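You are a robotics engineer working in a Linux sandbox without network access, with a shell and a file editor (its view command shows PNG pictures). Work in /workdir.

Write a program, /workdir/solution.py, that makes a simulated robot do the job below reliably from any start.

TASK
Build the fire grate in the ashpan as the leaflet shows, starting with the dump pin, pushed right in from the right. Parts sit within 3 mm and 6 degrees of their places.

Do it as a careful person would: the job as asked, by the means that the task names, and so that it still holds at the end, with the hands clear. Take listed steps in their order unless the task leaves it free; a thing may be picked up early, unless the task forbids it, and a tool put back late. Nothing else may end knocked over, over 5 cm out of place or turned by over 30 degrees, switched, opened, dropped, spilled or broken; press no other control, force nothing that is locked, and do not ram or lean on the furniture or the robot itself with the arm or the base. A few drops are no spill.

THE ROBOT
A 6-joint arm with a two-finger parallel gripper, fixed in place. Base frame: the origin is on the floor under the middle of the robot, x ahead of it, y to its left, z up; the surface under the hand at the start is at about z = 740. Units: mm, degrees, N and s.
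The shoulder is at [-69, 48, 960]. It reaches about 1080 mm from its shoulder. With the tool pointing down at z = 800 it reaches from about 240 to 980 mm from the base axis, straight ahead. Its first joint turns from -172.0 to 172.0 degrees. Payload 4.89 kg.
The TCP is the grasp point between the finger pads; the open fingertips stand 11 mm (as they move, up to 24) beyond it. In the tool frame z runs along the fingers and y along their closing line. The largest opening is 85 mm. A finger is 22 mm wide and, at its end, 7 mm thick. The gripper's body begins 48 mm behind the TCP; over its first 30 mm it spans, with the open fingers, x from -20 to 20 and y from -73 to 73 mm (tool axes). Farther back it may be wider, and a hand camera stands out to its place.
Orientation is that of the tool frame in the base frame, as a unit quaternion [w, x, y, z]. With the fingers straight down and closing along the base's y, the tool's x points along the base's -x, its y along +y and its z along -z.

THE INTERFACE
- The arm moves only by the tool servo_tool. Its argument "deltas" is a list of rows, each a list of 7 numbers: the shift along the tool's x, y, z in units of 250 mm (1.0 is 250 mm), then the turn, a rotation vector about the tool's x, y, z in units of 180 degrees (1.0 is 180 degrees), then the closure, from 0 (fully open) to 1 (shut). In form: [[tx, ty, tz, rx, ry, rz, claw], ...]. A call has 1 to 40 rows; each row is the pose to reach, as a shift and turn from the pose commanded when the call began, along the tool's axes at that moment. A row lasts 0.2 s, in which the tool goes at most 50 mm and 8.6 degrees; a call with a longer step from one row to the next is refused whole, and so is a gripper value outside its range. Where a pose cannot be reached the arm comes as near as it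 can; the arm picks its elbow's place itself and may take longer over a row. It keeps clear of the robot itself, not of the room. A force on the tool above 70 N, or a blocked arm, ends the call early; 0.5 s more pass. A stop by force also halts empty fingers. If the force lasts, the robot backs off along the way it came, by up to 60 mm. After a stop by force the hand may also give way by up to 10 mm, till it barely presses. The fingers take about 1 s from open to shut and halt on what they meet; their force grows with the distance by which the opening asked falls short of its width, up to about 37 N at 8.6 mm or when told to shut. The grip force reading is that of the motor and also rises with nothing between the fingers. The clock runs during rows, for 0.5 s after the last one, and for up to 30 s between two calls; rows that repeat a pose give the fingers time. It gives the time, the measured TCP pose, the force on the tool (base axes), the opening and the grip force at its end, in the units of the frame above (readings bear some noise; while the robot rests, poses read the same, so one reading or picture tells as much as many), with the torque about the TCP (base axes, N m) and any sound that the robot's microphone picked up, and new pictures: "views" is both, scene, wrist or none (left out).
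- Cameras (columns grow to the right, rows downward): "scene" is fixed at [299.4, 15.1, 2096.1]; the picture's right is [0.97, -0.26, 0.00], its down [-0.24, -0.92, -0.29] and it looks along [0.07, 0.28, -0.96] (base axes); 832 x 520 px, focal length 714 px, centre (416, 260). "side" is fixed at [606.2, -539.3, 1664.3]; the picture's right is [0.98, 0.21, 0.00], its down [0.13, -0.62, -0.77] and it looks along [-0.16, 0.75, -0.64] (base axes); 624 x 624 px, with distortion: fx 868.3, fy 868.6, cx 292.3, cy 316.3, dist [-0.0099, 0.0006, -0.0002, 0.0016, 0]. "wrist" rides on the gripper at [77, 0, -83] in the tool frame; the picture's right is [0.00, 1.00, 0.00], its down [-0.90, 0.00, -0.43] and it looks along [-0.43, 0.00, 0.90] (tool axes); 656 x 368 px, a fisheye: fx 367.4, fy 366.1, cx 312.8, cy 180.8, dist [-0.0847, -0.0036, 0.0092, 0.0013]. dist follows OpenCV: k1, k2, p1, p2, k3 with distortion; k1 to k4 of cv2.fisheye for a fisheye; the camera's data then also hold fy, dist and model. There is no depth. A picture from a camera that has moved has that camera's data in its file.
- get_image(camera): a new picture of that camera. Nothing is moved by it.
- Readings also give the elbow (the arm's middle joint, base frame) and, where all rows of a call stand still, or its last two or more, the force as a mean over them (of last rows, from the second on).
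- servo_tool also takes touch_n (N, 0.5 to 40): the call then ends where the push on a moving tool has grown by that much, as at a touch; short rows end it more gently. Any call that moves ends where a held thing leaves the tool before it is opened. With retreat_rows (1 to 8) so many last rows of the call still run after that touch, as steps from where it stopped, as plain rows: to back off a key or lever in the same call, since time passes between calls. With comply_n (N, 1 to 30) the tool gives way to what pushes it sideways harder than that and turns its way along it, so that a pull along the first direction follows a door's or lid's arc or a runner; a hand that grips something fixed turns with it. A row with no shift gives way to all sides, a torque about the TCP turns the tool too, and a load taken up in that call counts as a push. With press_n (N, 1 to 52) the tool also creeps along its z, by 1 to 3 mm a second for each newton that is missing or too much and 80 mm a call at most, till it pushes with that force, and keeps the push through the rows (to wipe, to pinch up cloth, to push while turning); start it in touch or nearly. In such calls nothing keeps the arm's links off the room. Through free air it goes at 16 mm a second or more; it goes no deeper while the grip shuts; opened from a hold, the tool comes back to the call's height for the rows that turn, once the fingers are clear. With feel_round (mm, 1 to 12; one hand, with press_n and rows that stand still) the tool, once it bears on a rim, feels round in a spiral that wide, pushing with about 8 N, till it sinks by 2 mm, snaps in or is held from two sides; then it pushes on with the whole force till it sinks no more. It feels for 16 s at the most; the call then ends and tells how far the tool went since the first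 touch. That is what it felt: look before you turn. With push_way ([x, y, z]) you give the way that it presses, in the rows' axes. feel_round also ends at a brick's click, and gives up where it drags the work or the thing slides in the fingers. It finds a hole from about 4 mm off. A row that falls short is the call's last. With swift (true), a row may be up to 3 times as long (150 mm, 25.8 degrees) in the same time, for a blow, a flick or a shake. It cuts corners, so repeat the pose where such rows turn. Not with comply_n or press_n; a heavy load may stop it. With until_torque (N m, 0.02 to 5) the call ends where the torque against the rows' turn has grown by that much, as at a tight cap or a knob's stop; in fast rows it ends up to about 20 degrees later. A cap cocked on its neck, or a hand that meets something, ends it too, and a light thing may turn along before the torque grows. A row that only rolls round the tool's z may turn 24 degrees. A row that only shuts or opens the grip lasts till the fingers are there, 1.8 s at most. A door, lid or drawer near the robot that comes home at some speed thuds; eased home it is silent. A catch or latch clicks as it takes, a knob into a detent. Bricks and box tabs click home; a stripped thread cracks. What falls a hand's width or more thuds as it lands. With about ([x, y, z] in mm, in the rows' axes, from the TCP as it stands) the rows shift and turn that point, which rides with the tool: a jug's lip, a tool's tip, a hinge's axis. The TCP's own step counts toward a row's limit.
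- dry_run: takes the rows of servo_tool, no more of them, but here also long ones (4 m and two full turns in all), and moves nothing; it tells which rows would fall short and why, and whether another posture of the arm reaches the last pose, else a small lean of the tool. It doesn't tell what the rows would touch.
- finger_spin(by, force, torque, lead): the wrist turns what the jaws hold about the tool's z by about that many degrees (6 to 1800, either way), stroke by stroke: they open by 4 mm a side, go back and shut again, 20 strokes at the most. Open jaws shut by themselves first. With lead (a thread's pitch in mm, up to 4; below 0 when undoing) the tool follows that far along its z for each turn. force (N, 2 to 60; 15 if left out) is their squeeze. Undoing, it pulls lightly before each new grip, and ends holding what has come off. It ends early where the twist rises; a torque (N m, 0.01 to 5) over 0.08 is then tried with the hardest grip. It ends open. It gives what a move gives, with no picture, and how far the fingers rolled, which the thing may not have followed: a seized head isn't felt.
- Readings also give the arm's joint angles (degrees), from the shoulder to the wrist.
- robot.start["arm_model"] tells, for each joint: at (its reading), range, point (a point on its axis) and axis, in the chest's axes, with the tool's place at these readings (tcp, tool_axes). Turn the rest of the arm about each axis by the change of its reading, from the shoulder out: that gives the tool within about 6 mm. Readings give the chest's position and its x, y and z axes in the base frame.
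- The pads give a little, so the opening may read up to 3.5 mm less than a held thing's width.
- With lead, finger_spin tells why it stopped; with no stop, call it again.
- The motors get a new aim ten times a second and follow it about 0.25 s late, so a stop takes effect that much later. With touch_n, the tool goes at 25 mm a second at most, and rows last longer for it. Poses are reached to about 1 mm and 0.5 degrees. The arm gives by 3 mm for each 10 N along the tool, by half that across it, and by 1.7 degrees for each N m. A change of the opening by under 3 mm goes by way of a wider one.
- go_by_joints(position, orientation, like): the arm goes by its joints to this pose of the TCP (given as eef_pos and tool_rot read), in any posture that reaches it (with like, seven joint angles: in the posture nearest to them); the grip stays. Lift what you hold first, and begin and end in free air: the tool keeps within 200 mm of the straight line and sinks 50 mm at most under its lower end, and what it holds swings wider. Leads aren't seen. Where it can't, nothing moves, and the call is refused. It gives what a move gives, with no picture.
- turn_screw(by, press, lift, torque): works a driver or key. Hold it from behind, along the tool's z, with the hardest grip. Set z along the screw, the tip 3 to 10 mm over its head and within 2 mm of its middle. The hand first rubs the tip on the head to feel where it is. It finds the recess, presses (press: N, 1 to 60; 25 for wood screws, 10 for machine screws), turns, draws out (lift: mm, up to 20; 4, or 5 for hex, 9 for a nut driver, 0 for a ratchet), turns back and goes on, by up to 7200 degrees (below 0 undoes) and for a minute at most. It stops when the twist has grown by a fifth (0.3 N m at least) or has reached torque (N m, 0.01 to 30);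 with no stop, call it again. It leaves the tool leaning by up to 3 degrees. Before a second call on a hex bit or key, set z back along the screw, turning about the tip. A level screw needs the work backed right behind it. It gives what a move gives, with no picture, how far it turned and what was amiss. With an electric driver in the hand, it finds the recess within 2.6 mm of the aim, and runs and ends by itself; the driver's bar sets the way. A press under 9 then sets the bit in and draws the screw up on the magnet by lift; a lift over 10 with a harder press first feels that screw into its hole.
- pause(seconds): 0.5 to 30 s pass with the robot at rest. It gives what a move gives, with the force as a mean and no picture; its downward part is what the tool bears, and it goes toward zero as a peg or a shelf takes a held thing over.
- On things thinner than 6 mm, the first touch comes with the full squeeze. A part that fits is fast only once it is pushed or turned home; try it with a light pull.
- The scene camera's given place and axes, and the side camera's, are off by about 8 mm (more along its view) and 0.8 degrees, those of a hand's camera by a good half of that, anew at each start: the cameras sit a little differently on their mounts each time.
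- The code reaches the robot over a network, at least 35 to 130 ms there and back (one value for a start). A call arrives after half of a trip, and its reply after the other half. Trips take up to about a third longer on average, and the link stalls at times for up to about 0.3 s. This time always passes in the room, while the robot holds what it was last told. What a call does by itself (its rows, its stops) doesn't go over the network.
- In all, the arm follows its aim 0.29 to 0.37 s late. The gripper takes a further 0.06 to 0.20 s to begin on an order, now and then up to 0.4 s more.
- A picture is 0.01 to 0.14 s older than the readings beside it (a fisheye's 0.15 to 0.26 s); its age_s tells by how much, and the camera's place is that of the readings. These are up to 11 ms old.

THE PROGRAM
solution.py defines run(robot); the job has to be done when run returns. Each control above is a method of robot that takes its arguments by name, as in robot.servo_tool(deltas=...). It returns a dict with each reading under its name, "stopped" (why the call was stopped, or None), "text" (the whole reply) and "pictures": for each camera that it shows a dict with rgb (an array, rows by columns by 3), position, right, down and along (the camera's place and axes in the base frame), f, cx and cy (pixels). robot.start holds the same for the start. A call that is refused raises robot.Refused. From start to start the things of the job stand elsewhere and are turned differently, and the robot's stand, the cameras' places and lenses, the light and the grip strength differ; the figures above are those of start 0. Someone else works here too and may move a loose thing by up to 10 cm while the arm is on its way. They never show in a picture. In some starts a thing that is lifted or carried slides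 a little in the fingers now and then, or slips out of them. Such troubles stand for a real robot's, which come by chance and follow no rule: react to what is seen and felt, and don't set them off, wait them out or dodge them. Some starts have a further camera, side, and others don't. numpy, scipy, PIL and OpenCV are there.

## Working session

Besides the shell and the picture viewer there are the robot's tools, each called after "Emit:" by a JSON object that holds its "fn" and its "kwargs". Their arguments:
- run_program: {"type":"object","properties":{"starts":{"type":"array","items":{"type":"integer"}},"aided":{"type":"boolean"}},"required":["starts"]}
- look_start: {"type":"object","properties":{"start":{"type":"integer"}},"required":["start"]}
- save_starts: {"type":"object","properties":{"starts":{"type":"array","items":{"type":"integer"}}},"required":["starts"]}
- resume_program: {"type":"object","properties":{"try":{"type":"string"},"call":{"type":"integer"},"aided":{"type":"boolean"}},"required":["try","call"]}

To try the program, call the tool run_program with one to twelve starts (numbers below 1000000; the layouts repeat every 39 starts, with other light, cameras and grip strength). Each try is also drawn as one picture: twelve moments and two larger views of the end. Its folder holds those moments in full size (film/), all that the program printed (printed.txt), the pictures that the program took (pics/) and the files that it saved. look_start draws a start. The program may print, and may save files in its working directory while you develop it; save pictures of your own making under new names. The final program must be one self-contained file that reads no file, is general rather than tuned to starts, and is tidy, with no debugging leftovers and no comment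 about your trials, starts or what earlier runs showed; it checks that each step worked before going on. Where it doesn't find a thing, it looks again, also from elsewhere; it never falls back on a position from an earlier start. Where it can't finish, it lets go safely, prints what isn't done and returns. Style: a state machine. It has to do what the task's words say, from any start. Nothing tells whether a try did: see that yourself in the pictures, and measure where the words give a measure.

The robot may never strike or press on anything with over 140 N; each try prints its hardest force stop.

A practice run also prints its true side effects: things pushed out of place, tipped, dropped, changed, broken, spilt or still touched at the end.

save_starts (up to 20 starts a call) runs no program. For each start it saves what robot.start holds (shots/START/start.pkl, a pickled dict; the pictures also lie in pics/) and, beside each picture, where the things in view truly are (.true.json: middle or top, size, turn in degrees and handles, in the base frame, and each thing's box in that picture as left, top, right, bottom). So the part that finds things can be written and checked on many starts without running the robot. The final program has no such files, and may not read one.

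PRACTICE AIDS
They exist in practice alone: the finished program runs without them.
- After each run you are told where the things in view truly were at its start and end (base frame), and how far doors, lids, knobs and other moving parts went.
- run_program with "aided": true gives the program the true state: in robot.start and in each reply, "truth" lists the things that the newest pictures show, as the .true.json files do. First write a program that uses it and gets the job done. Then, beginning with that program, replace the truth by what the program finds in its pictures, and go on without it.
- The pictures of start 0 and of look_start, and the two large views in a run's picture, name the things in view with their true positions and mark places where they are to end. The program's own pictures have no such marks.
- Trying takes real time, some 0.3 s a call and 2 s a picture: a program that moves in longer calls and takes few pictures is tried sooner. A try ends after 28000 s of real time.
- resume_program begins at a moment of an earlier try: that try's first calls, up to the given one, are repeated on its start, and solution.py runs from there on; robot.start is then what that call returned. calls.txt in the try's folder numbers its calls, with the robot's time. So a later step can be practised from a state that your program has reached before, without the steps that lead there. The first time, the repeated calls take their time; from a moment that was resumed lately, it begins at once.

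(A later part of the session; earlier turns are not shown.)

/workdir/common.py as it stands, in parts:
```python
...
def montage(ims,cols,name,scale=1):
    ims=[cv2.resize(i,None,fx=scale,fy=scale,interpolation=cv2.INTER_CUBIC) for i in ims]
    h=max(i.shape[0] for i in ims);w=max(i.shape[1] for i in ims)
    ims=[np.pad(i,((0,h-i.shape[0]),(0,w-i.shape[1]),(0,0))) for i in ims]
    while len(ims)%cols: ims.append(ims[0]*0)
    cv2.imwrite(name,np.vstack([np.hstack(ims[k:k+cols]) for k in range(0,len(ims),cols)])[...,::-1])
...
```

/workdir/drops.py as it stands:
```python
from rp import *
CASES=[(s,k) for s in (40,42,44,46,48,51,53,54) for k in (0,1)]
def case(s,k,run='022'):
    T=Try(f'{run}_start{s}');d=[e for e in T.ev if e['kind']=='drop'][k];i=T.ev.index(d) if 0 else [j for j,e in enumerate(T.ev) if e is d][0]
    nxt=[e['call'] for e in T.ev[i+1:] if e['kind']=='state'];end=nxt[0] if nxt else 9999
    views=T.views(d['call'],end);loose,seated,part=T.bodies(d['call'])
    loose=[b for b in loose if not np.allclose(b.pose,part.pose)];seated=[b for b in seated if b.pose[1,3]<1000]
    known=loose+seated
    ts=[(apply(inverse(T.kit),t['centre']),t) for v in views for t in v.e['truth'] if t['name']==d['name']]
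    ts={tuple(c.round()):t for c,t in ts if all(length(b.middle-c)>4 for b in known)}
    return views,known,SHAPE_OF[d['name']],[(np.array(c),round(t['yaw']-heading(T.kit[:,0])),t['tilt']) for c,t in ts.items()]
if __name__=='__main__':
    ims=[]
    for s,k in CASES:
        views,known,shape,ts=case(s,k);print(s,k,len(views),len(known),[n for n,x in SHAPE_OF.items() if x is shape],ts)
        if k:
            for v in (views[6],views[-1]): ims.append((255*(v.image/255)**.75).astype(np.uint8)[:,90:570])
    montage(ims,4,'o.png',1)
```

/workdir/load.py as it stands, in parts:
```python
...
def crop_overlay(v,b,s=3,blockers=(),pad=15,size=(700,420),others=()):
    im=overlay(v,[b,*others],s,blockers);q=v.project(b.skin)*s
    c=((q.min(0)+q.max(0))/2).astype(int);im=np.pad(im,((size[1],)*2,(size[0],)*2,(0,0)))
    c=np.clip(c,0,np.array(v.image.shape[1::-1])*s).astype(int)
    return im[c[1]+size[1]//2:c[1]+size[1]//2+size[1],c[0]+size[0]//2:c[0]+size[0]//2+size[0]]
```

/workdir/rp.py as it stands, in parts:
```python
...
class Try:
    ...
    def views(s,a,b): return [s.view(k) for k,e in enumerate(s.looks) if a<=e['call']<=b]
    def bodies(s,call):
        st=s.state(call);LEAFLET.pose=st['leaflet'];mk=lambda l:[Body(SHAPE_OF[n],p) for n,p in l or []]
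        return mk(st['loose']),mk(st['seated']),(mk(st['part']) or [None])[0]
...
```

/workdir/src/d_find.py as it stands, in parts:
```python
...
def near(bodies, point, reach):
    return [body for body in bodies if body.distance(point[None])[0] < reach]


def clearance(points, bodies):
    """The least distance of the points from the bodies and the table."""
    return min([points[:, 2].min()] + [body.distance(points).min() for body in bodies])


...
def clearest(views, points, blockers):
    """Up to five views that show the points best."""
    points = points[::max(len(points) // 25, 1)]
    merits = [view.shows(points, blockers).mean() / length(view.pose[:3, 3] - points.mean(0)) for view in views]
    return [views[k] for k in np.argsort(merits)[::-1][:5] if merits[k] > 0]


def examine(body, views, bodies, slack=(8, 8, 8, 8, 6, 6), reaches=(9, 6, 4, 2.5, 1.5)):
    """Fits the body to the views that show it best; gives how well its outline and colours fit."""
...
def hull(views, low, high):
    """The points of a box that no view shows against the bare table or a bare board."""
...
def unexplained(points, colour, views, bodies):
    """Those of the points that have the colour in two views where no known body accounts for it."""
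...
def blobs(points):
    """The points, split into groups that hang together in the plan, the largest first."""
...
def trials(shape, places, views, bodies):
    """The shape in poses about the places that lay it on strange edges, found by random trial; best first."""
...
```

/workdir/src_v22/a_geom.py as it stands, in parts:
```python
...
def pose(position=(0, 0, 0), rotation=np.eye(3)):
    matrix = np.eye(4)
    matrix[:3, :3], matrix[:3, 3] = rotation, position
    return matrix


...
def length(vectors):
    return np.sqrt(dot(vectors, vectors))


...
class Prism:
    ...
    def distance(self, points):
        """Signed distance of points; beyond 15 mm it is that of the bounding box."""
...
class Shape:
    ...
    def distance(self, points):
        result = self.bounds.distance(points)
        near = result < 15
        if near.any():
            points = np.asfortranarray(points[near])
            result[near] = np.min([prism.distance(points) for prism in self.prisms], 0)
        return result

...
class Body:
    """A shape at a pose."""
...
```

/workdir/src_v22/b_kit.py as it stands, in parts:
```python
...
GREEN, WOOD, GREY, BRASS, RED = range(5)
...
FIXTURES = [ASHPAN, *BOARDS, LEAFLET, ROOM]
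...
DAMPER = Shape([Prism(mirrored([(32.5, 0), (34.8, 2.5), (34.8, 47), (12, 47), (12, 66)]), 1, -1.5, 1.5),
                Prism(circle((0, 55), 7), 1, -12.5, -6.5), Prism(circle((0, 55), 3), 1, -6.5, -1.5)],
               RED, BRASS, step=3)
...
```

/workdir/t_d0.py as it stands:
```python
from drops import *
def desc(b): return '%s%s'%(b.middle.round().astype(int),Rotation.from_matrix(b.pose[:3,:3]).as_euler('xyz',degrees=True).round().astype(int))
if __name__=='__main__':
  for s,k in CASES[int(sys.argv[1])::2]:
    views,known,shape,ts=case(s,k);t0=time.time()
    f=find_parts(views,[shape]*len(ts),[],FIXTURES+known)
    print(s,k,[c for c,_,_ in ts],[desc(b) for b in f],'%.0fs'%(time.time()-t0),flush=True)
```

```bash
cd /workdir && cat > tr.sh <<'EOF'
#!/bin/bash
# tr.sh TRY from to  (call numbers)
awk -v a=$2 -v b=$3 '$1>=a && $1<=b' runs/*$1/trace.txt | sed 's/ yaw -\?0 tilt 0$//; s/ drop 0.0//; s/ out \[0 0 0\]//; s/ moved \[[^]]*\]//; s/grey fire //; s/steel fire //; s/toothed //; s/ ([0-9]* cpu)//' | cut -c1-${4:-170}
EOF
chmod +x tr.sh; ./tr.sh 023_start80 99 230; echo; ./tr.sh 023_start80 1170 1643 | head -48
```

```text
99 145s LOCATE grip [14 0 18.1][180 0 180] w 16.0 op 30.0 cost 4 goal [63.3 -45 27][0 0 0]
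109 164s CARRY T-est [2 -0.5 -4.7] yaw -0 tilt 5
112 169s feel 6 [206.2 -44.2 44.8][180 0 -180] F [2.1 -0.3 -1.6] op 15.7 STOP 
115 173s feel 6 [206.2 -44.9 46.9][-180 0 180] F [2.6 1.2 -0.1] op 15.7 STOP 
118 177s feel 6 [206.2 -44.6 43.9][-180 0 180] F [2.1 0.7 -1] op 15.7 STOP 
126 187s feel 6 [206.4 -43.6 44.8][180 0 180] F [2.3 0.1 -0.4] op 15.7 STOP 
132 194s feel 6 [206 -46.6 44.7][180 0 180] F [1.8 -0.5 -0.7] op 15.7 STOP 
139 203s feel 6 [206 -45 51][-180 0 180] F [0.6 -0.6 0.3] op 15.7 STOP 
142 207s feel 6 [206.2 -44.3 48][-180 0 180] F [1.9 0.5 -1.3] op 15.7 STOP 
145 212s feel 6 [205.9 -45.1 51.4][-180 0 180] F [2.3 -1.1 -0.1] op 15.7 STOP 
148 216s feel 6 [206.1 -45.3 43.4][-180 0 -180] F [2.1 0.8 0] op 15.7 STOP 
151 220s feel 6 [206.4 -44.4 52.4][-180 0 -180] F [1.8 -0.1 -0.8] op 15.7 STOP 
152 221s SETBACK insert the pin does not find the first hole
155 225s CARRY T-est [1.3 -1.5 -5.2] yaw 0 tilt 5
158 230s feel 6 [109.7 -278.1 26.3][-180 0 135] F [0.6 0.2 0.8] op 15.7 STOP 
167 242s inspect dump pin q 0.92 [100.5 -269 8][0 -2 -45] T-est [0.7 -0.7 0.2] yaw -0 tilt 2
169 242s LOCATE grip [14 0 18.1][180 0 0] w 16.0 op 30.0 cost 6 goal [63.3 -45 27][0 0 0]
179 263s CARRY T-est [1.4 -0.3 -3] yaw -0 tilt 2
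183 268s feel 6 [208.1 -44.8 45.3][-180 0 0] F [1.6 -0.5 -0.4] op 15.6 STOP 
186 272s feel 6 [208.1 -45.1 46.7][180 0 0] F [2 -0.1 -0.5] op 15.6 STOP 
189 276s feel 6 [208.1 -44.7 43.6][180 0 0] F [2.1 0.6 -0.1] op 15.6 STOP 
193 282s feel 6 [207.9 -42.9 45][180 0 0] F [1.8 0.4 0.4] op 15.6 STOP 
199 289s feel 6 [208.2 -46 45.9][-180 0 0] F [1.7 0.4 -0.9] op 15.6 STOP 
204 295s feel 6 [208.1 -44.4 50.1][-180 0 0] F [1.5 -1.1 -0.7] op 15.6 STOP 
207 299s feel 6 [207.9 -44.9 47.9][180 0 0] F [1.9 -0.1 -0.2] op 15.6 STOP 
211 312s feel 10 [93.2 -44.2 49.7][180 0 0] F [0.7 1.1 -1] op 15.6 STOP 
213 315s feel 10 [93.7 -44.6 49.6][-180 1 0] F [1 -0.3 -3.2] op 15.6 STOP 
215 318s feel 10 [92.7 -44.6 50.1][180 -1 0] F [0.2 -0.6 -1] op 15.6 STOP 
217 320s feel 10 [92.9 -44.8 50.3][-180 0 1] F [0.4 1.1 -3.3] op 15.6 STOP 
219 323s feel 10 [92.6 -45.2 50.2][-180 0 -1] F [1.1 0.4 -4.3] op 15.6 STOP 
221 326s feel 10 [93.7 -44.8 49.5][180 2 0] F [1.6 -0.4 -2.5] op 15.6 STOP 
223 328s feel 10 [92.3 -44.8 50.7][180 -2 0] F [1.1 0.8 -5.9] op 15.6 STOP 
223 328s SETBACK insert the pin does not find the second hole
226 340s CARRY T-est [1.1 -0.9 -3.1] yaw -0 tilt 2

1174 1649s inspect arch q 0.85 [-386.3 123.8 0][0 0 139] T-est [0 -0.6 0.4]
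1176 1649s LOCATE grip [0 0 48.3][180 0 0] w 34.0 op 48.0 cost 4 goal [0 50.1 57.6][0 0 180]
1188 1672s DROPPED arch [-93.7 69.4 96.9][0 0 170]
1188 1672s SETBACK carry dropped on purpose
1192 1682s CARRY T-est [-0.1 -0.1 0.5]
1193 1684s move [-381 -190.3 60.4][180 0 0] F [-0.6 -0.1 0] op 0.0 STOP stopped in row 6: the held thing left the tool; the commanded pose is now the measured one
1193 1684s SETBACK set_down the part has slipped out
1235 1723s SURVEY seated 12 loose 1; rch[-402 -182 18][0 1 0]
1235 1723s CHOOSE 
1242 1739s inspect arch q 0.57 [-400.2 -162.7 17][90 0 -3] T-est [0 0.7 0] yaw -0 tilt 90
1244 1739s LOCATE grip [0 25 38.2][-90 0 -180] w 2.1 op 16.1 cost 110 goal [-420 -170.4 17][90 0 0]
1251 1758s CARRY T-est [-0.3 -0.2 0.5] yaw 0 tilt 90
1256 1766s feel 6 [-420.3 -208.8 42.2][180 0 180] F [-0.1 -0.4 0.3] op 2.8 STOP 
1258 1768s CHOOSE 
1264 1777s inspect arch q 0.59 [-420.7 -171 17][90 0 0] T-est [-0.2 0.5 0] yaw 0 tilt 90
1266 1777s LOCATE grip [0 25 38.2][-90 0 -180] w 2.1 op 16.1 cost 110 goal [-420 -170.4 17][90 0 0]
1277 1801s CARRY T-est [0.4 -0.4 -0.3] yaw -0 tilt 90
1282 1808s feel 6 [-419.8 -209.8 42.2][180 0 -180] F [-0.8 -0.1 -0.4] op 2.8 STOP 
1284 1812s CHOOSE 
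1290 1821s inspect arch q 0.58 [-419.3 -172.2 17][90 0 0] T-est [-0.5 0.3 0] yaw -1 tilt 90
1292 1821s LOCATE grip [0 25 38.2][-90 0 -180] w 2.1 op 16.1 cost 110 goal [-420 -170.4 17][90 0 0]
1307 1849s CARRY T-est [-0.1 -0.3 1.1] yaw -0 tilt 90
1312 1857s feel 6 [-420.3 -208.1 41][-180 0 180] F [0.2 -0.9 -0.1] op 2.9 STOP 
1314 1860s CHOOSE 
1320 1869s inspect arch q 0.58 [-420.5 -170.5 17][90 0 -1] T-est [-0.4 0 0] yaw -1 tilt 90
1322 1869s LOCATE grip [0 25 38.2][-90 0 -180] w 2.1 op 16.1 cost 110 goal [-420 -170.4 17][90 0 0]
1331 1891s CARRY T-est [0 -0.3 -0.5] yaw 0 tilt 90
1337 1899s feel 6 [-419.7 -208.5 42][180 0 -180] F [-0.3 1.7 -0.3] op 2.7 STOP 
1339 1902s CHOOSE 
1345 1912s inspect arch q 0.56 [-419.8 -171.1 17][90 0 0] T-est [-0.5 -0.1 0] yaw 0 tilt 90
1347 1912s LOCATE grip [0 25 38.2][-90 0 -180] w 2.1 op 16.1 cost 110 goal [-420 -170.4 17][90 0 0]
1360 1938s CARRY T-est [-0.2 -0.9 -0.6] yaw 0 tilt 90
1363 1943s feel 6 [-420.9 -210.1 41.1][180 0 180] F [0.3 -0.1 0.7] op 3.0 STOP 
1365 1946s CHOOSE 
1371 1955s inspect arch q 0.62 [-420.9 -172.4 17][90 0 0] T-est [-0.1 0.5 0] yaw 0 tilt 90
1373 1955s LOCATE grip [0 25 38.2][-90 0 -180] w 2.1 op 16.1 cost 110 goal [-420 -170.4 17][90 0 0]
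1383 1978s CARRY T-est [-0.3 -0.5 -0.5] yaw 0 tilt 90
1386 1984s feel 6 [-419.5 -209 41.9][180 0 180] F [-0.1 -0.1 1.3] op 2.9 STOP 
1388 1986s CHOOSE 
1394 1995s inspect arch q 0.56 [-419.8 -171.6 17][90 0 0] T-est [-0.4 0.4 0] yaw 0 tilt 90
1396 1995s LOCATE grip [0 25 38.2][-90 0 -180] w 2.1 op 16.1 cost 110 goal [-420 -170.4 17][90 0 0]
1405 2017s CARRY T-est [-0.9 -0.6 1.1] yaw 0 tilt 90
1408 2022s feel 6 [-420 -209.3 41.1][180 0 -180] F [-0.4 0.1 -0.1] op 2.8 STOP 
1410 2025s CHOOSE 
1416 2034s inspect arch q 0.62 [-420.4 -171.7 17][90 0 0] T-est [-0.6 -0.2 0] yaw -0 tilt 90
1418 2034s LOCATE grip [0 25 38.2][-90 0 -180] w 2.1 op 16.1 cost 110 goal [-420 -170.4 17][90 0 0]
1428 2057s CARRY T-est [-0.7 -0.5 -0.4] yaw 0 tilt 90
1431 2062s feel 6 [-420.1 -209.5 42.4][180 0 -180] F [-0.3 0.3 -0.1] op 2.9 STOP 
```

```bash
cd /workdir && f() { ./tr.sh $1 $2 $3 ${4:-150} | grep -v -e 'CARRY T' -e 'CHOOSE' -e ' confirm .* q 0.[6-9]' ; }; f 023_start81 41 260 | sed 's/loose 13;.*/loose 13/' | head -30; echo; grep -A9 -e 'DROPPED grey' -e 'DROPPED tall' runs/023_start81/trace.txt | grep -v -e 'CARRY T' -e CHOOSE | cut -c1-170
```

```text
47 70s inspect bar q 0.87 [84.5 40.2 0][0 0 87] T-est [-0.3 -0.1 0]
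54 70s LOCATE grip [54 0 36][180 0 0] w 7.0 op 21.0 cost 131 goal [300 -230 0][0 0 90]
65 96s DROPPED bar [144.8 -37.7 92.9][0 0 88]
65 96s SETBACK carry dropped on purpose
108 138s SURVEY seated 0 loose 13
114 152s inspect bar q 0.94 [140.4 -43.8 -0.7][0 0 91] T-est [-0.3 -0.1 0.7]
122 152s LOCATE grip [0 0 36][180 0 180] w 7.0 op 21.0 cost 110 goal [300 -230 0][0 0 90]
131 175s feel 6 [300.1 -229.4 37.9][-180 0 -90] F [-0.1 -0.2 -1.2] op 6.6 STOP 
140 188s inspect dump pin q 0.94 [300.5 -99.1 7.6][0 -2 -42] T-est [0.5 -1.2 0.5] yaw -0 tilt 2
141 188s LOCATE grip [14 0 18.1][180 0 180] w 16.0 op 30.0 cost 4 goal [63.3 -45 27][0 0 0]
159 230s feel 10 [92.8 -44 44.5][-180 0 180] F [0.9 1 -0.5] op 0.3 STOP 
173 246s inspect bearer q 0.64 [185 30.4 5.8][1 0 -1] T-est [0.2 -0.1 0.2]
174 246s LOCATE grip [-6 0 31][180 0 0] w 6.0 op 20.0 cost 2 goal [0 -45 30][0 0 0]
201 289s inspect bearer q 0.65 [185.1 75.4 6.1][1 0 0] T-est [0.2 0 -0.1]
202 289s LOCATE grip [-30 0 37][180 0 0] w 6.0 op 20.0 cost 16 goal [0 45 30][0 0 0]
214 314s feel 4 [-36.2 44.9 91.8][-180 -10 0] F [0.3 0.2 -0.4] op 6.2 STOP 
230 331s inspect red damper q 0.82 [184.8 120.5 5][0 0 0] T-est [0.3 0.4 1]
231 331s LOCATE grip [0 -5.5 75.6][180 0 0] w 14.0 op 28.0 cost 3 goal [0 -79.4 8][0 0 0]
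260 375s inspect bar q 0.98 [-145.4 -148.4 0][0 0 7] T-est [0.7 0.4 0]

65 96s DROPPED grey fire bar [144.8 -37.7 92.9][0 0 88]
65 96s SETBACK carry dropped on purpose
108 138s SURVEY (6 cpu) seated 0 loose 13; bar[-280 -35 29] bar[-190 -35 28] bar[-220 -36 26] per[185 115 40] rer[185 76 19] rer[185 31 19] bar[-145 -148 14] pin[259 -61 
114 152s inspect grey fire bar q 0.94 [140.4 -43.8 -0.7][0 0 91] moved [-0.3 0.8 -0.6 0.5 0.1 -0.1] T-est [-0.3 -0.1 0.7] yaw -0 tilt 0
122 152s LOCATE (2 cpu) grip [0 0 36][180 0 180] w 7.0 op 21.0 cost 110 out [0 0 0] goal [300 -230 0][0 0 90] drop 0.0
131 175s feel 6 [300.1 -229.4 37.9][-180 0 -90] F [-0.1 -0.2 -1.2] op 6.6 STOP 
140 188s inspect dump pin q 0.94 [300.5 -99.1 7.6][0 -2 -42] moved [-1.4 -0.2 -1 -0.1 -0.1 0] T-est [0.5 -1.2 0.5] yaw -0 tilt 2
141 188s LOCATE grip [14 0 18.1][180 0 180] w 16.0 op 30.0 cost 4 out [0 0 0] goal [63.3 -45 27][0 0 0] drop 0.0
--
393 587s DROPPED grey fire bar [299.4 -228.7 71.1][0 0 90]
393 587s SETBACK carry dropped on purpose
436 628s SURVEY (2 cpu) seated 8 loose 5; bar[-281 -34 29] bar[-191 -34 29] bar[-220 -35 25] rch[-231 85 21] bar[300 -229 14]
442 638s inspect grey fire bar q 0.84 [299.5 -228.5 0][0 0 90] moved [1 0.1 0.5 -0.8 -0.2 0.1] T-est [-0.3 -0.4 0] yaw 0 tilt 0
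444 638s LOCATE (2 cpu) grip [0 0 43][180 0 180] w 7.0 op 21.0 cost 14 out [0 0 0] goal [18.6 0 40][0 0 90] drop 10.0
465 676s confirm grey fire bar q 0.93 [18.6 -1.1 39.5][0 0 90] moved [-1.1 0 -0.5 0.4 0 0.2] T-est [-0.5 0.2 0.5] yaw -0 tilt 0
471 682s inspect grey fire bar q 0.95 [-220 -35.1 10.4][0 0 90] moved [-0.5 0.2 -0.6 0 0.3 0] T-est [0.1 0.1 -0.4] yaw 0 tilt 0
472 682s LOCATE (2 cpu) grip [0 0 43][180 0 0] w 7.0 op 21.0 cost 17 out [0 0 0] goal [6.2 0 40][0 0 90] drop 10.0
--
563 801s DROPPED tall side bar [-189.7 -35.7 55.2][0 0 90]
563 801s SETBACK carry dropped on purpose
605 839s SURVEY (1 cpu) seated 10 loose 3; bar[-280 -35 29] bar[-190 -35 29] rch[-231 84 21]
611 847s inspect tall side bar q 0.95 [-189.9 -34.6 10][0 0 90] moved [0 -0.4 -0.3 -0.1 0.4 0.1] T-est [0.1 -0.4 -0.5] yaw -0 tilt 0
613 847s LOCATE grip [0 0 53][180 0 180] w 7.0 op 21.0 cost 16 out [0 0 0] goal [-43.4 0 40][0 0 90] drop 0.0
622 864s feel 15 [-189.4 -34.9 87.6][180 0 -90] F [-0.6 -0.6 -0.1] op 0.0 STOP 
622 864s SETBACK grasp the part is caught, or has slipped out
664 902s SURVEY (1 cpu) seated 10 loose 3; bar[-280 -34 29] bar[-190 -34 28] rch[-231 84 21]
670 910s inspect tall side bar q 0.93 [-279.9 -34.9 10.2][0 0 90] moved [-0.5 -0.5 -0.2 -0.4 0.2 0] T-est [0 -0.2 -0.7] yaw -0 tilt 0
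671 910s LOCATE grip [18 0 53][180 0 180] w 7.0 op 21.0 cost 22 out [0 0 0] goal [-43.4 0 40][0 0 90] drop 0.0
```

```bash
cd /workdir && ./tr.sh 023_start82 200 1400 150 | grep -v -e 'CARRY T' -e 'CHOOSE' -e ' confirm .* q 0.[6-9]' -e 'LOCATE grip \[0 0 36\]\[180 0 1*8*0\] w 7.0 op 21.0 cost [0-9] ' -e 'inspect bar q 0.[7-9]' -e 'feel 12' | head -70
```

```text
200 268s inspect bearer q 0.72 [185.1 74.7 6.2][0 0 0] T-est [0.4 -0.1 -0.2]
202 268s LOCATE grip [30 0 37][180 0 180] w 6.0 op 20.0 cost 16 goal [0 45 30][0 0 0]
214 292s feel 4 [22.9 45.2 102.6][-180 10 -180] F [0.2 -0.1 -1] op 6.1 STOP 
231 313s inspect red damper q 0.80 [185.2 120.2 5.3][0 0 0] T-est [0.4 -0.3 0.8]
232 313s LOCATE grip [0 -5.5 75.6][180 0 0] w 14.0 op 28.0 cost 3 goal [0 -79.4 8][0 0 0]
243 335s DROPPED red damper [49.7 -24.5 89.6][0 0 0]
243 335s SETBACK carry dropped on purpose
285 373s SURVEY seated 3 loose 9; bar[-280 -35 29] bar[-190 -35 29] bar[-310 -35 25] bar[-86 -157 14] bar[-364 75 14] bar[-433 -38 14] rch[-183 122 20
285 373s SETBACK choose no part was found for the damper
327 442s SURVEY seated 3 loose 9; bar[-280 -35 29] bar[-190 -35 29] bar[-310 -35 24] bar[-86 -157 14] bar[-364 75 14] bar[-433 -38 13] rch[-183 122 20
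327 442s SETBACK choose no part was found for the damper
369 510s SURVEY seated 3 loose 10; bar[-280 -35 29] bar[-190 -35 28] bar[-310 -35 25] bar[-86 -157 14] bar[-364 75 15] bar[-433 -38 14] rch[-183 122 2
375 545s inspect red damper q 0.83 [-2.7 -48.8 70.9][151 2 179] T-est [-0.5 0 -0.3] yaw -0 tilt 151
377 545s LOCATE grip [0 0 -9.5][0 0 180] w 3.0 op 17.0 cost 75 goal [-163.4 -270 54.9][-145 0 -90]
386 567s feel 6 [-169 -271.2 67.7][145 0 90] F [-0.6 -0.8 -0.3] op 2.8 STOP 
428 609s SURVEY seated 3 loose 10; bar[-280 -35 29] bar[-190 -35 29] bar[-310 -35 24] bar[-86 -157 14] bar[-364 75 15] bar[-433 -38 14] rch[-183 123 2
434 618s inspect red damper q 0.69 [-176.1 -271.3 1.3][-89 0 -90] T-est [0.3 0 -0.3] yaw -1 tilt 90
436 618s LOCATE grip [0 -27.8 64.3][-180 45 -90] w 14.0 op 28.0 cost 40 goal [0 -79.4 8][0 0 0]
471 676s SETBACK insert the part does not go into its seat
476 688s feel 6 [-43.1 -190.2 62.7][180 45 180] F [-0.5 -0.1 -0.1] op 13.0 STOP 
484 697s inspect red damper q -0.04 [-15.3 -190.2 6][2 -7 -90] T-est [-5.8 -4.2 -35.5] yaw 4 tilt 78
484 697s SETBACK locate the part is no longer where it was
527 738s SURVEY seated 3 loose 10; bar[-280 -35 29] bar[-190 -35 28] bar[-310 -35 24] bar[-364 75 14] bar[-433 -38 14] rch[-183 122 20] bar[221 -270 1
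533 750s inspect red damper q 0.83 [6.4 -188.2 0.6][76 0 -86] T-est [-0.7 -0.1 -0.2] yaw 0 tilt 78
534 750s LOCATE grip [0 18.5 65][180 -45 -90] w 24.0 op 38.0 cost 40 goal [0 -79.4 8][0 0 0] drop 8.0
653 929s DROPPED bar [45.8 -19.2 94.1][0 0 84]
653 929s SETBACK carry dropped on purpose
695 965s SURVEY seated 6 loose 7; bar[-280 -35 29] bar[-190 -35 29] bar[-310 -35 24] rch[-182 122 20] bar[-263 -147 14] bar[-98 -163 4][0 -1 0] bar[20
703 994s LOCATE grip [-63 -21.5 17][-90 0 0] w 22.0 op 36.0 cost 155 out [5.5 -26.9 13] goal [34 -230 3.5][-90 0 90]
718 1028s feel 6 [16.8 -291.6 25.3][-180 -1 90] F [-0.7 -0.4 -1.9] op 21.8 STOP 
760 1085s LOCATE grip [0 0 43][180 0 0] w 7.0 op 21.0 cost 14 goal [-18.6 0 40][0 0 90] drop 10.0
789 1124s LOCATE grip [0 -21.2 14][90 0 180] w 28.0 op 42.0 cost 80 goal [170 -115.5 25.5][-90 0 0]
801 1146s DROPPED bar [70.1 -202.1 98.2][-90 0 68]
801 1146s SETBACK carry dropped on purpose
843 1184s SURVEY seated 8 loose 5; bar[-280 -35 29] bar[-190 -35 29] rch[-182 122 20] bar[-98 -163 4][0 -1 0] bar[65 -199 14][0 0 -1]
850 1196s inspect bar q 1.00 [65.3 -198.9 28][-180 0 65] T-est [-0.2 -0.7 0] yaw 0 tilt 180
853 1196s LOCATE grip [0 0 -8][0 0 180] w 7.0 op 21.0 cost 60 goal [-212 -270 24.9][-145 0 90]
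864 1219s feel 6 [-206.2 -270.3 31.6][145 0 -90] F [0.4 -0.4 -0.6] op 7.1 STOP 
905 1257s SURVEY seated 8 loose 5; bar[-280 -35 29] bar[-190 -35 29] rch[-183 122 20] bar[-98 -163 4][0 -1 0] bar[-212 -272 14][0 0 -1]
911 1265s inspect bar q 1.03 [-86.8 -156.4 3.5][-90 0 117] T-est [0.2 0 -0.5] yaw 2 tilt 90
914 1265s LOCATE grip [0 -21.2 14][90 0 180] w 28.0 op 42.0 cost 80 goal [170 -115.5 25.5][-90 0 0]
923 1287s feel 6 [169.1 -101.3 46.3][180 0 180] F [0.5 0.4 0.1] op 27.9 STOP 
931 1294s inspect bar q 0.63 [168.7 -116.1 16.4][-61 -1 1] T-est [-0.1 0.3 -0.1] yaw -1 tilt 60
933 1294s LOCATE grip [0 0 38][180 0 180] w 7.0 op 39.0 cost 0 goal [300 -190 0][0 0 -90]
945 1320s feel 6 [301.3 -189.7 40][-180 0 90] F [-1.1 0 0.5] op 6.6 STOP 
953 1328s inspect bar q 1.03 [301.4 -190.2 0][0 0 -90] T-est [-0.2 0.3 0]
956 1328s LOCATE grip [0 0 43][180 0 180] w 7.0 op 21.0 cost 14 goal [18.6 0 40][0 0 -90] drop 10.0
981 1366s inspect bar q 0.56 [-209 -274.5 30.8][-154 0 90] T-est [4.3 4.3 -15.2] yaw 0 tilt 90
983 1366s LOCATE grip [0 0 -8][0 0 180] w 7.0 op 21.0 cost 60 goal [-212 -270 24.9][-145 0 90]
993 1383s SETBACK grasp the fingers do not hold the part
1035 1420s SURVEY seated 9 loose 4; bar[-280 -35 30] bar[-190 -35 29] rch[-183 122 20] bar[-212 -272 13][0 0 -1]
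1041 1428s inspect bar q 0.55 [-208.6 -273.9 29.8][-154 0 90] T-est [4.1 3.7 -14.2] yaw 0 tilt 90
1043 1428s LOCATE grip [18 0 -8][0 0 180] w 7.0 op 21.0 cost 66 goal [-212 -270 24.9][-145 0 90] dry 1
1056 1449s SETBACK grasp the fingers do not hold the part
1098 1486s SURVEY seated 9 loose 4; bar[-280 -35 29] bar[-190 -34 29] rch[-183 122 20] bar[-212 -271 14][0 0 -1]
1104 1495s inspect bar q 0.57 [-209.2 -274 30.6][-155 0 90] T-est [4.4 3.8 -14.9] yaw 0 tilt 90
1106 1495s LOCATE grip [-18 0 -8][0 0 180] w 7.0 op 21.0 cost 68 goal [-212 -270 24.9][-145 0 90]
1115 1511s SETBACK grasp the fingers do not hold the part
1157 1548s SURVEY seated 9 loose 4; bar[-280 -35 29] bar[-190 -34 29] rch[-183 122 20] bar[-210 -272 11][0 -1 0]
1157 1548s SETBACK choose no part can be gripped for the fire bar in notch 5
1199 1591s SURVEY seated 9 loose 4; bar[-280 -35 29] bar[-190 -35 29] rch[-183 122 20] bar[-210 -271 4][0 -1 0]
1208 1600s LOCATE grip [0 -21.2 14][90 0 180] w 28.0 op 42.0 cost 80 goal [170 -115.5 25.5][-90 0 0]
1217 1619s move [49.2 -155.7 116.8][180 -1 -151] F [0.5 -0.1 0.3] op 0.1 STOP stopped in row 12: the held thing left the tool; the commanded pose is n
1217 1619s SETBACK carry the part has slipped out
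1259 1657s SURVEY seated 9 loose 4; bar[-280 -35 29] bar[-190 -35 28] rch[-183 122 20] bar[-86 -216 3][0 -1 0]
1269 1670s LOCATE grip [0 -21.2 14][90 0 180] w 28.0 op 42.0 cost 80 goal [170 -115.5 25.5][-90 0 0]
1286 1698s feel 6 [170.4 -102.2 46.8][180 0 180] F [0.6 -0.4 -1.8] op 27.9 STOP 
1296 1706s LOCATE grip [0 0 38][180 0 180] w 7.0 op 39.0 cost 0 goal [300 -190 0][0 0 -90]
1308 1731s feel 6 [300.5 -190.8 40.5][180 0 90] F [-0.5 0.4 0] op 6.8 STOP 
1319 1739s LOCATE grip [0 0 43][180 0 180] w 7.0 op 21.0 cost 14 goal [6.2 0 40][0 0 -90] drop 10.0
```

```bash
cd /workdir && ./tr.sh 023_start82 436 476; ./tr.sh 023_start82 534 570; ./tr.sh 023_start82 41 200 | grep -v CHOOSE | cut -c1-150 | head -24; ./tr.sh 023_start80 659 860 | grep -v -e CHOOSE | cut -c1-150 | head -22
```

```text
436 618s LOCATE grip [0 -27.8 64.3][-180 45 -90] w 14.0 op 28.0 cost 40 goal [0 -79.4 8][0 0 0]
444 639s CARRY T-est [-0.3 0.1 -0.3] yaw -0 tilt 1
446 642s feel 12 [0.2 -107.3 121.9][-180 45 -90] F [-1.1 0 -0.1] op 13.0 STOP 
449 647s feel 12 [-0.7 -105.3 121.8][-180 45 -90] F [0.4 0.1 1] op 13.0 STOP 
454 653s feel 12 [-0.2 -109.3 121.5][-180 45 -90] F [-0.5 -0.2 1.5] op 13.0 STOP 
458 659s feel 12 [1.9 -108.3 121.1][-180 45 -90] F [0.6 -0.6 0.1] op 13.0 STOP 
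462 664s feel 12 [-2 -107.6 121.4][-180 45 -90] F [-0.5 -0.6 0.2] op 13.0 STOP 
467 671s feel 12 [0.6 -104.8 121.1][-180 46 -90] F [-0.5 -0.6 0.3] op 13.0 STOP 
470 675s feel 12 [0.1 -110.2 121][-180 45 -90] F [-0.4 -1.6 2.8] op 13.0 STOP 
471 676s SETBACK insert the part does not go into its seat
474 684s CARRY T-est [2.4 -0.2 0.3] yaw 0 tilt 4
476 688s feel 6 [-43.1 -190.2 62.7][180 45 180] F [-0.5 -0.1 -0.1] op 13.0 STOP 
534 750s LOCATE grip [0 18.5 65][180 -45 -90] w 24.0 op 38.0 cost 40 goal [0 -79.4 8][0 0 0] drop 8.0
544 773s CARRY T-est [-0.4 -1 0.1] yaw 0 tilt 2
548 778s feel 12 [0.3 -60.4 123.1][180 -45 -89] F [-0.1 -0.6 0.2] op 24.2 STOP 
552 784s feel 12 [0.2 -60.2 122.9][180 -45 -90] F [-0.4 -0.5 0.1] op 24.2 STOP 
564 801s confirm red damper q 0.65 [-0.2 -79.4 7.4][0 0 0] T-est [-0.4 0.7 0.6]
46 59s inspect bar q 0.90 [129.9 -8.6 0.4][0 1 14] T-est [-0.1 -0.1 0.6] yaw 0 tilt 1
51 59s LOCATE grip [0 0 36][180 0 0] w 7.0 op 21.0 cost 110 goal [220 -270 0][0 0 0]
57 75s CARRY T-est [0.1 0.3 0]
60 80s feel 6 [220.8 -270.1 36.2][-180 0 0] F [-0.4 0.4 1] op 6.7 STOP 
68 89s inspect dump pin q 0.89 [176.6 -73.2 8.3][0 -2 176] T-est [-1.8 -0.5 0] yaw -1 tilt 67
69 89s LOCATE grip [14 0 18.1][180 0 180] w 16.0 op 20.0 cost 48 goal [63.3 -45 27][0 0 0]
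81 114s CARRY T-est [2.1 -0.7 -1] yaw 0 tilt 68
83 116s move [215.3 -44.8 46][180 0 180] F [-0.7 0.3 -0.4] op 0.0 STOP stopped in row 1: the held thing left the tool; the commanded pose is now the m
83 116s SETBACK insert the part has slipped out
125 154s SURVEY seated 0 loose 13; bar[-280 -35 29] bar[-190 -35 29] bar[-310 -35 24] per[185 115 39] rer[185 75 20] rer[185 30 20] bar[-86 -157 14] b
131 164s inspect dump pin q 0.83 [203.4 -40.3 7.8][-16 1 2] T-est [1.3 -0.9 0.1] yaw -1 tilt 56
133 164s LOCATE grip [14 0 18.1][180 0 0] w 16.0 op 30.0 cost 6 goal [63.3 -45 27][0 0 0]
142 181s CARRY T-est [1.3 -0.9 0.4] yaw -0 tilt 56
151 206s feel 10 [92.8 -44.5 45.4][180 1 180] F [0.4 -0.3 0.2] op 0.0 STOP 
158 213s confirm dump pin q 0.75 [62.4 -45 27.4][0 0 0] T-est [1.6 0.5 -0.4] yaw -0 tilt 45
164 218s inspect bearer q 0.75 [185.1 29.6 5.5][0 0 0] T-est [-0.4 0.5 0.5]
166 218s LOCATE grip [6 0 31][180 0 180] w 6.0 op 20.0 cost 2 goal [0 -45 30][0 0 0]
181 244s CARRY T-est [-1.2 -0.3 0.8]
186 254s feel 12 [7.3 -44.6 60.7][-180 0 -180] F [-2.1 -5.8 0.8] op 5.9 
194 262s confirm bearer q 0.72 [0.5 -45.5 29.5][0 0 0] T-est [0.3 0.6 0.5]
200 268s inspect bearer q 0.72 [185.1 74.7 6.2][0 0 0] T-est [0.4 -0.1 -0.2]
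659 945s DROPPED red damper [16.9 -58.6 87.6][0 0 0]
659 945s SETBACK carry dropped on purpose
701 984s SURVEY seated 3 loose 10; bar[-280 -35 29] bar[-190 -35 29] bar[-310 -35 25] bar[-220 -35 25] rch[-387 124 20] bar[300 -191 13] bar[-208 107 
707 1012s inspect red damper q 0.61 [18 -63.3 14.3][-15 -1 0] T-est [-1.1 2.6 -2.6] yaw 0 tilt 14
708 1012s LOCATE grip [0 -5.5 75.6][180 0 0] w 14.0 op 28.0 cost 3 goal [0 -79.4 8][0 0 0]
717 1030s CARRY T-est [-1.1 1.8 -2.2] yaw -0 tilt 4
719 1033s feel 12 [2.1 -84.2 135.8][-180 0 0] F [-0.2 -0.2 1] op 14.1 STOP 
726 1042s feel 12 [-0.2 -83 135.7][-180 0 0] F [0.1 1.1 -0.1] op 14.1 STOP 
730 1050s feel 12 [0.2 -85.8 85.8][-180 0 0] F [0.3 0.8 8.7] op 14.1 
738 1059s confirm red damper q 0.70 [-0.7 -78.5 7.4][1 0 0] T-est [-0.3 0.2 0.7]
744 1065s inspect bar q 0.90 [-310.1 -35.2 10.1][1 0 90] T-est [0.1 -0.1 -0.1]
747 1065s LOCATE grip [0 0 36][180 0 180] w 7.0 op 21.0 cost 0 goal [-31 0 40][0 0 90]
756 1087s CARRY T-est [0 0.1 0]
768 1105s confirm bar q 0.88 [-30.3 0.7 39.7][0 0 90] T-est [0.3 0.8 0.3]
775 1115s inspect bar q 0.92 [-220 -34.7 10.1][0 0 90] T-est [-0.3 0.1 -0.1]
776 1115s LOCATE grip [0 0 36][180 0 180] w 7.0 op 21.0 cost 0 goal [-6.2 0 40][0 0 90]
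782 1129s CARRY T-est [-0.1 0 -0.6]
794 1148s confirm bar q 0.92 [-7.1 1.1 40.3][0 0 90] T-est [-0.3 0.4 -0.3]
800 1154s inspect bar q 0.93 [300.1 -190.8 0][0 0 90] T-est [0.2 0.6 0]
801 1154s LOCATE grip [0 0 36][180 0 0] w 7.0 op 21.0 cost 0 goal [31 0 40][0 0 90]
809 1170s feel 15 [298.8 -191.5 60.4][-180 0 89] F [-0.4 -0.4 0] op 0.0 STOP 
809 1170s SETBACK grasp the part is caught, or has slipped out
```

```bash
cd /workdir && cat > t1.py <<'EOF'
from drops import *
from t_d0 import desc
T=Try('023_start82');views=T.views(243,285);loose,seated,part=T.bodies(376)
known=FIXTURES+[b for b in loose if b.shape is not DAMPER]+seated
d=[b for b in loose if b.shape is DAMPER][0]
d=Body(DAMPER,pose((-2.7,-48.8,70.9),Rotation.from_euler('xyz',(151,2,179),degrees=True).as_matrix()))
print(examine(d,views,known),desc(d),clearance(d.skin,known))
pts=hull(views,(-580,-380,0),(430,370,80));u=unexplained(pts,RED,views,known);print(len(u),[(len(g),g.mean(0),np.ptp(g,axis=0)) for g in blobs(u)])
for k in range(3):
    places=hull(views,(-130,-140,5),(130,140,100));others=near(known,np.zeros(3),250)
    for b in others: places=places[b.distance(places)>2]
    tr=trials(DAMPER,places,clearest(views,places,others),[b for b in others if b.shape.colour]);print(len(places),[desc(b) for b in tr[:4]],min(length(b.middle-d.middle) for b in tr))
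montage([crop_overlay(views[i],d,2,known,size=(400,300)) for i in (1,6,8,12)],4,'o.png',1)
EOF
python3 t1.py
```

```text
1.7464169911590323e-20 [ -2 -38  40][151   2 179] 0.2252888993822359
7145 [(5781, array([ -0.82, -39.81,  43.67]), array([128.73,  79.3 ,  63.33])), (483, array([371.77,  27.08,  20.07]), array([29.71, 42.95, 76.67])), (119, array([-288.53,  -49.81,   24.13]), array([23.1 , 69.38, 43.33])), (28, array([-194.18,  -42.64,   35.24]), array([16.5 , 69.38, 30.  ]))]
29806 ['[ -2 -28  45][-151   -4    3]', '[ -2 -37  41][ 150    0 -180]', '[ -2 -29  47][-152   -4    3]', '[  0 -39  40][149   2 179]'] 1.2049262093757307
29806 ['[ -1 -26  46][-151    0   -2]', '[ -1 -27  47][-150   -3   -1]', '[ -1 -28  45][ -28   -1 -180]', '[ -2 -29  45][-143   -6    4]'] 3.790610428582527
29806 ['[ -1 -36  42][ 154    2 -180]', '[ -2 -35  44][159   0 177]', '[ -1 -38  40][ 149    6 -177]', '[  1 -27  45][-155    4   -7]'] 0.7933007789212445
```

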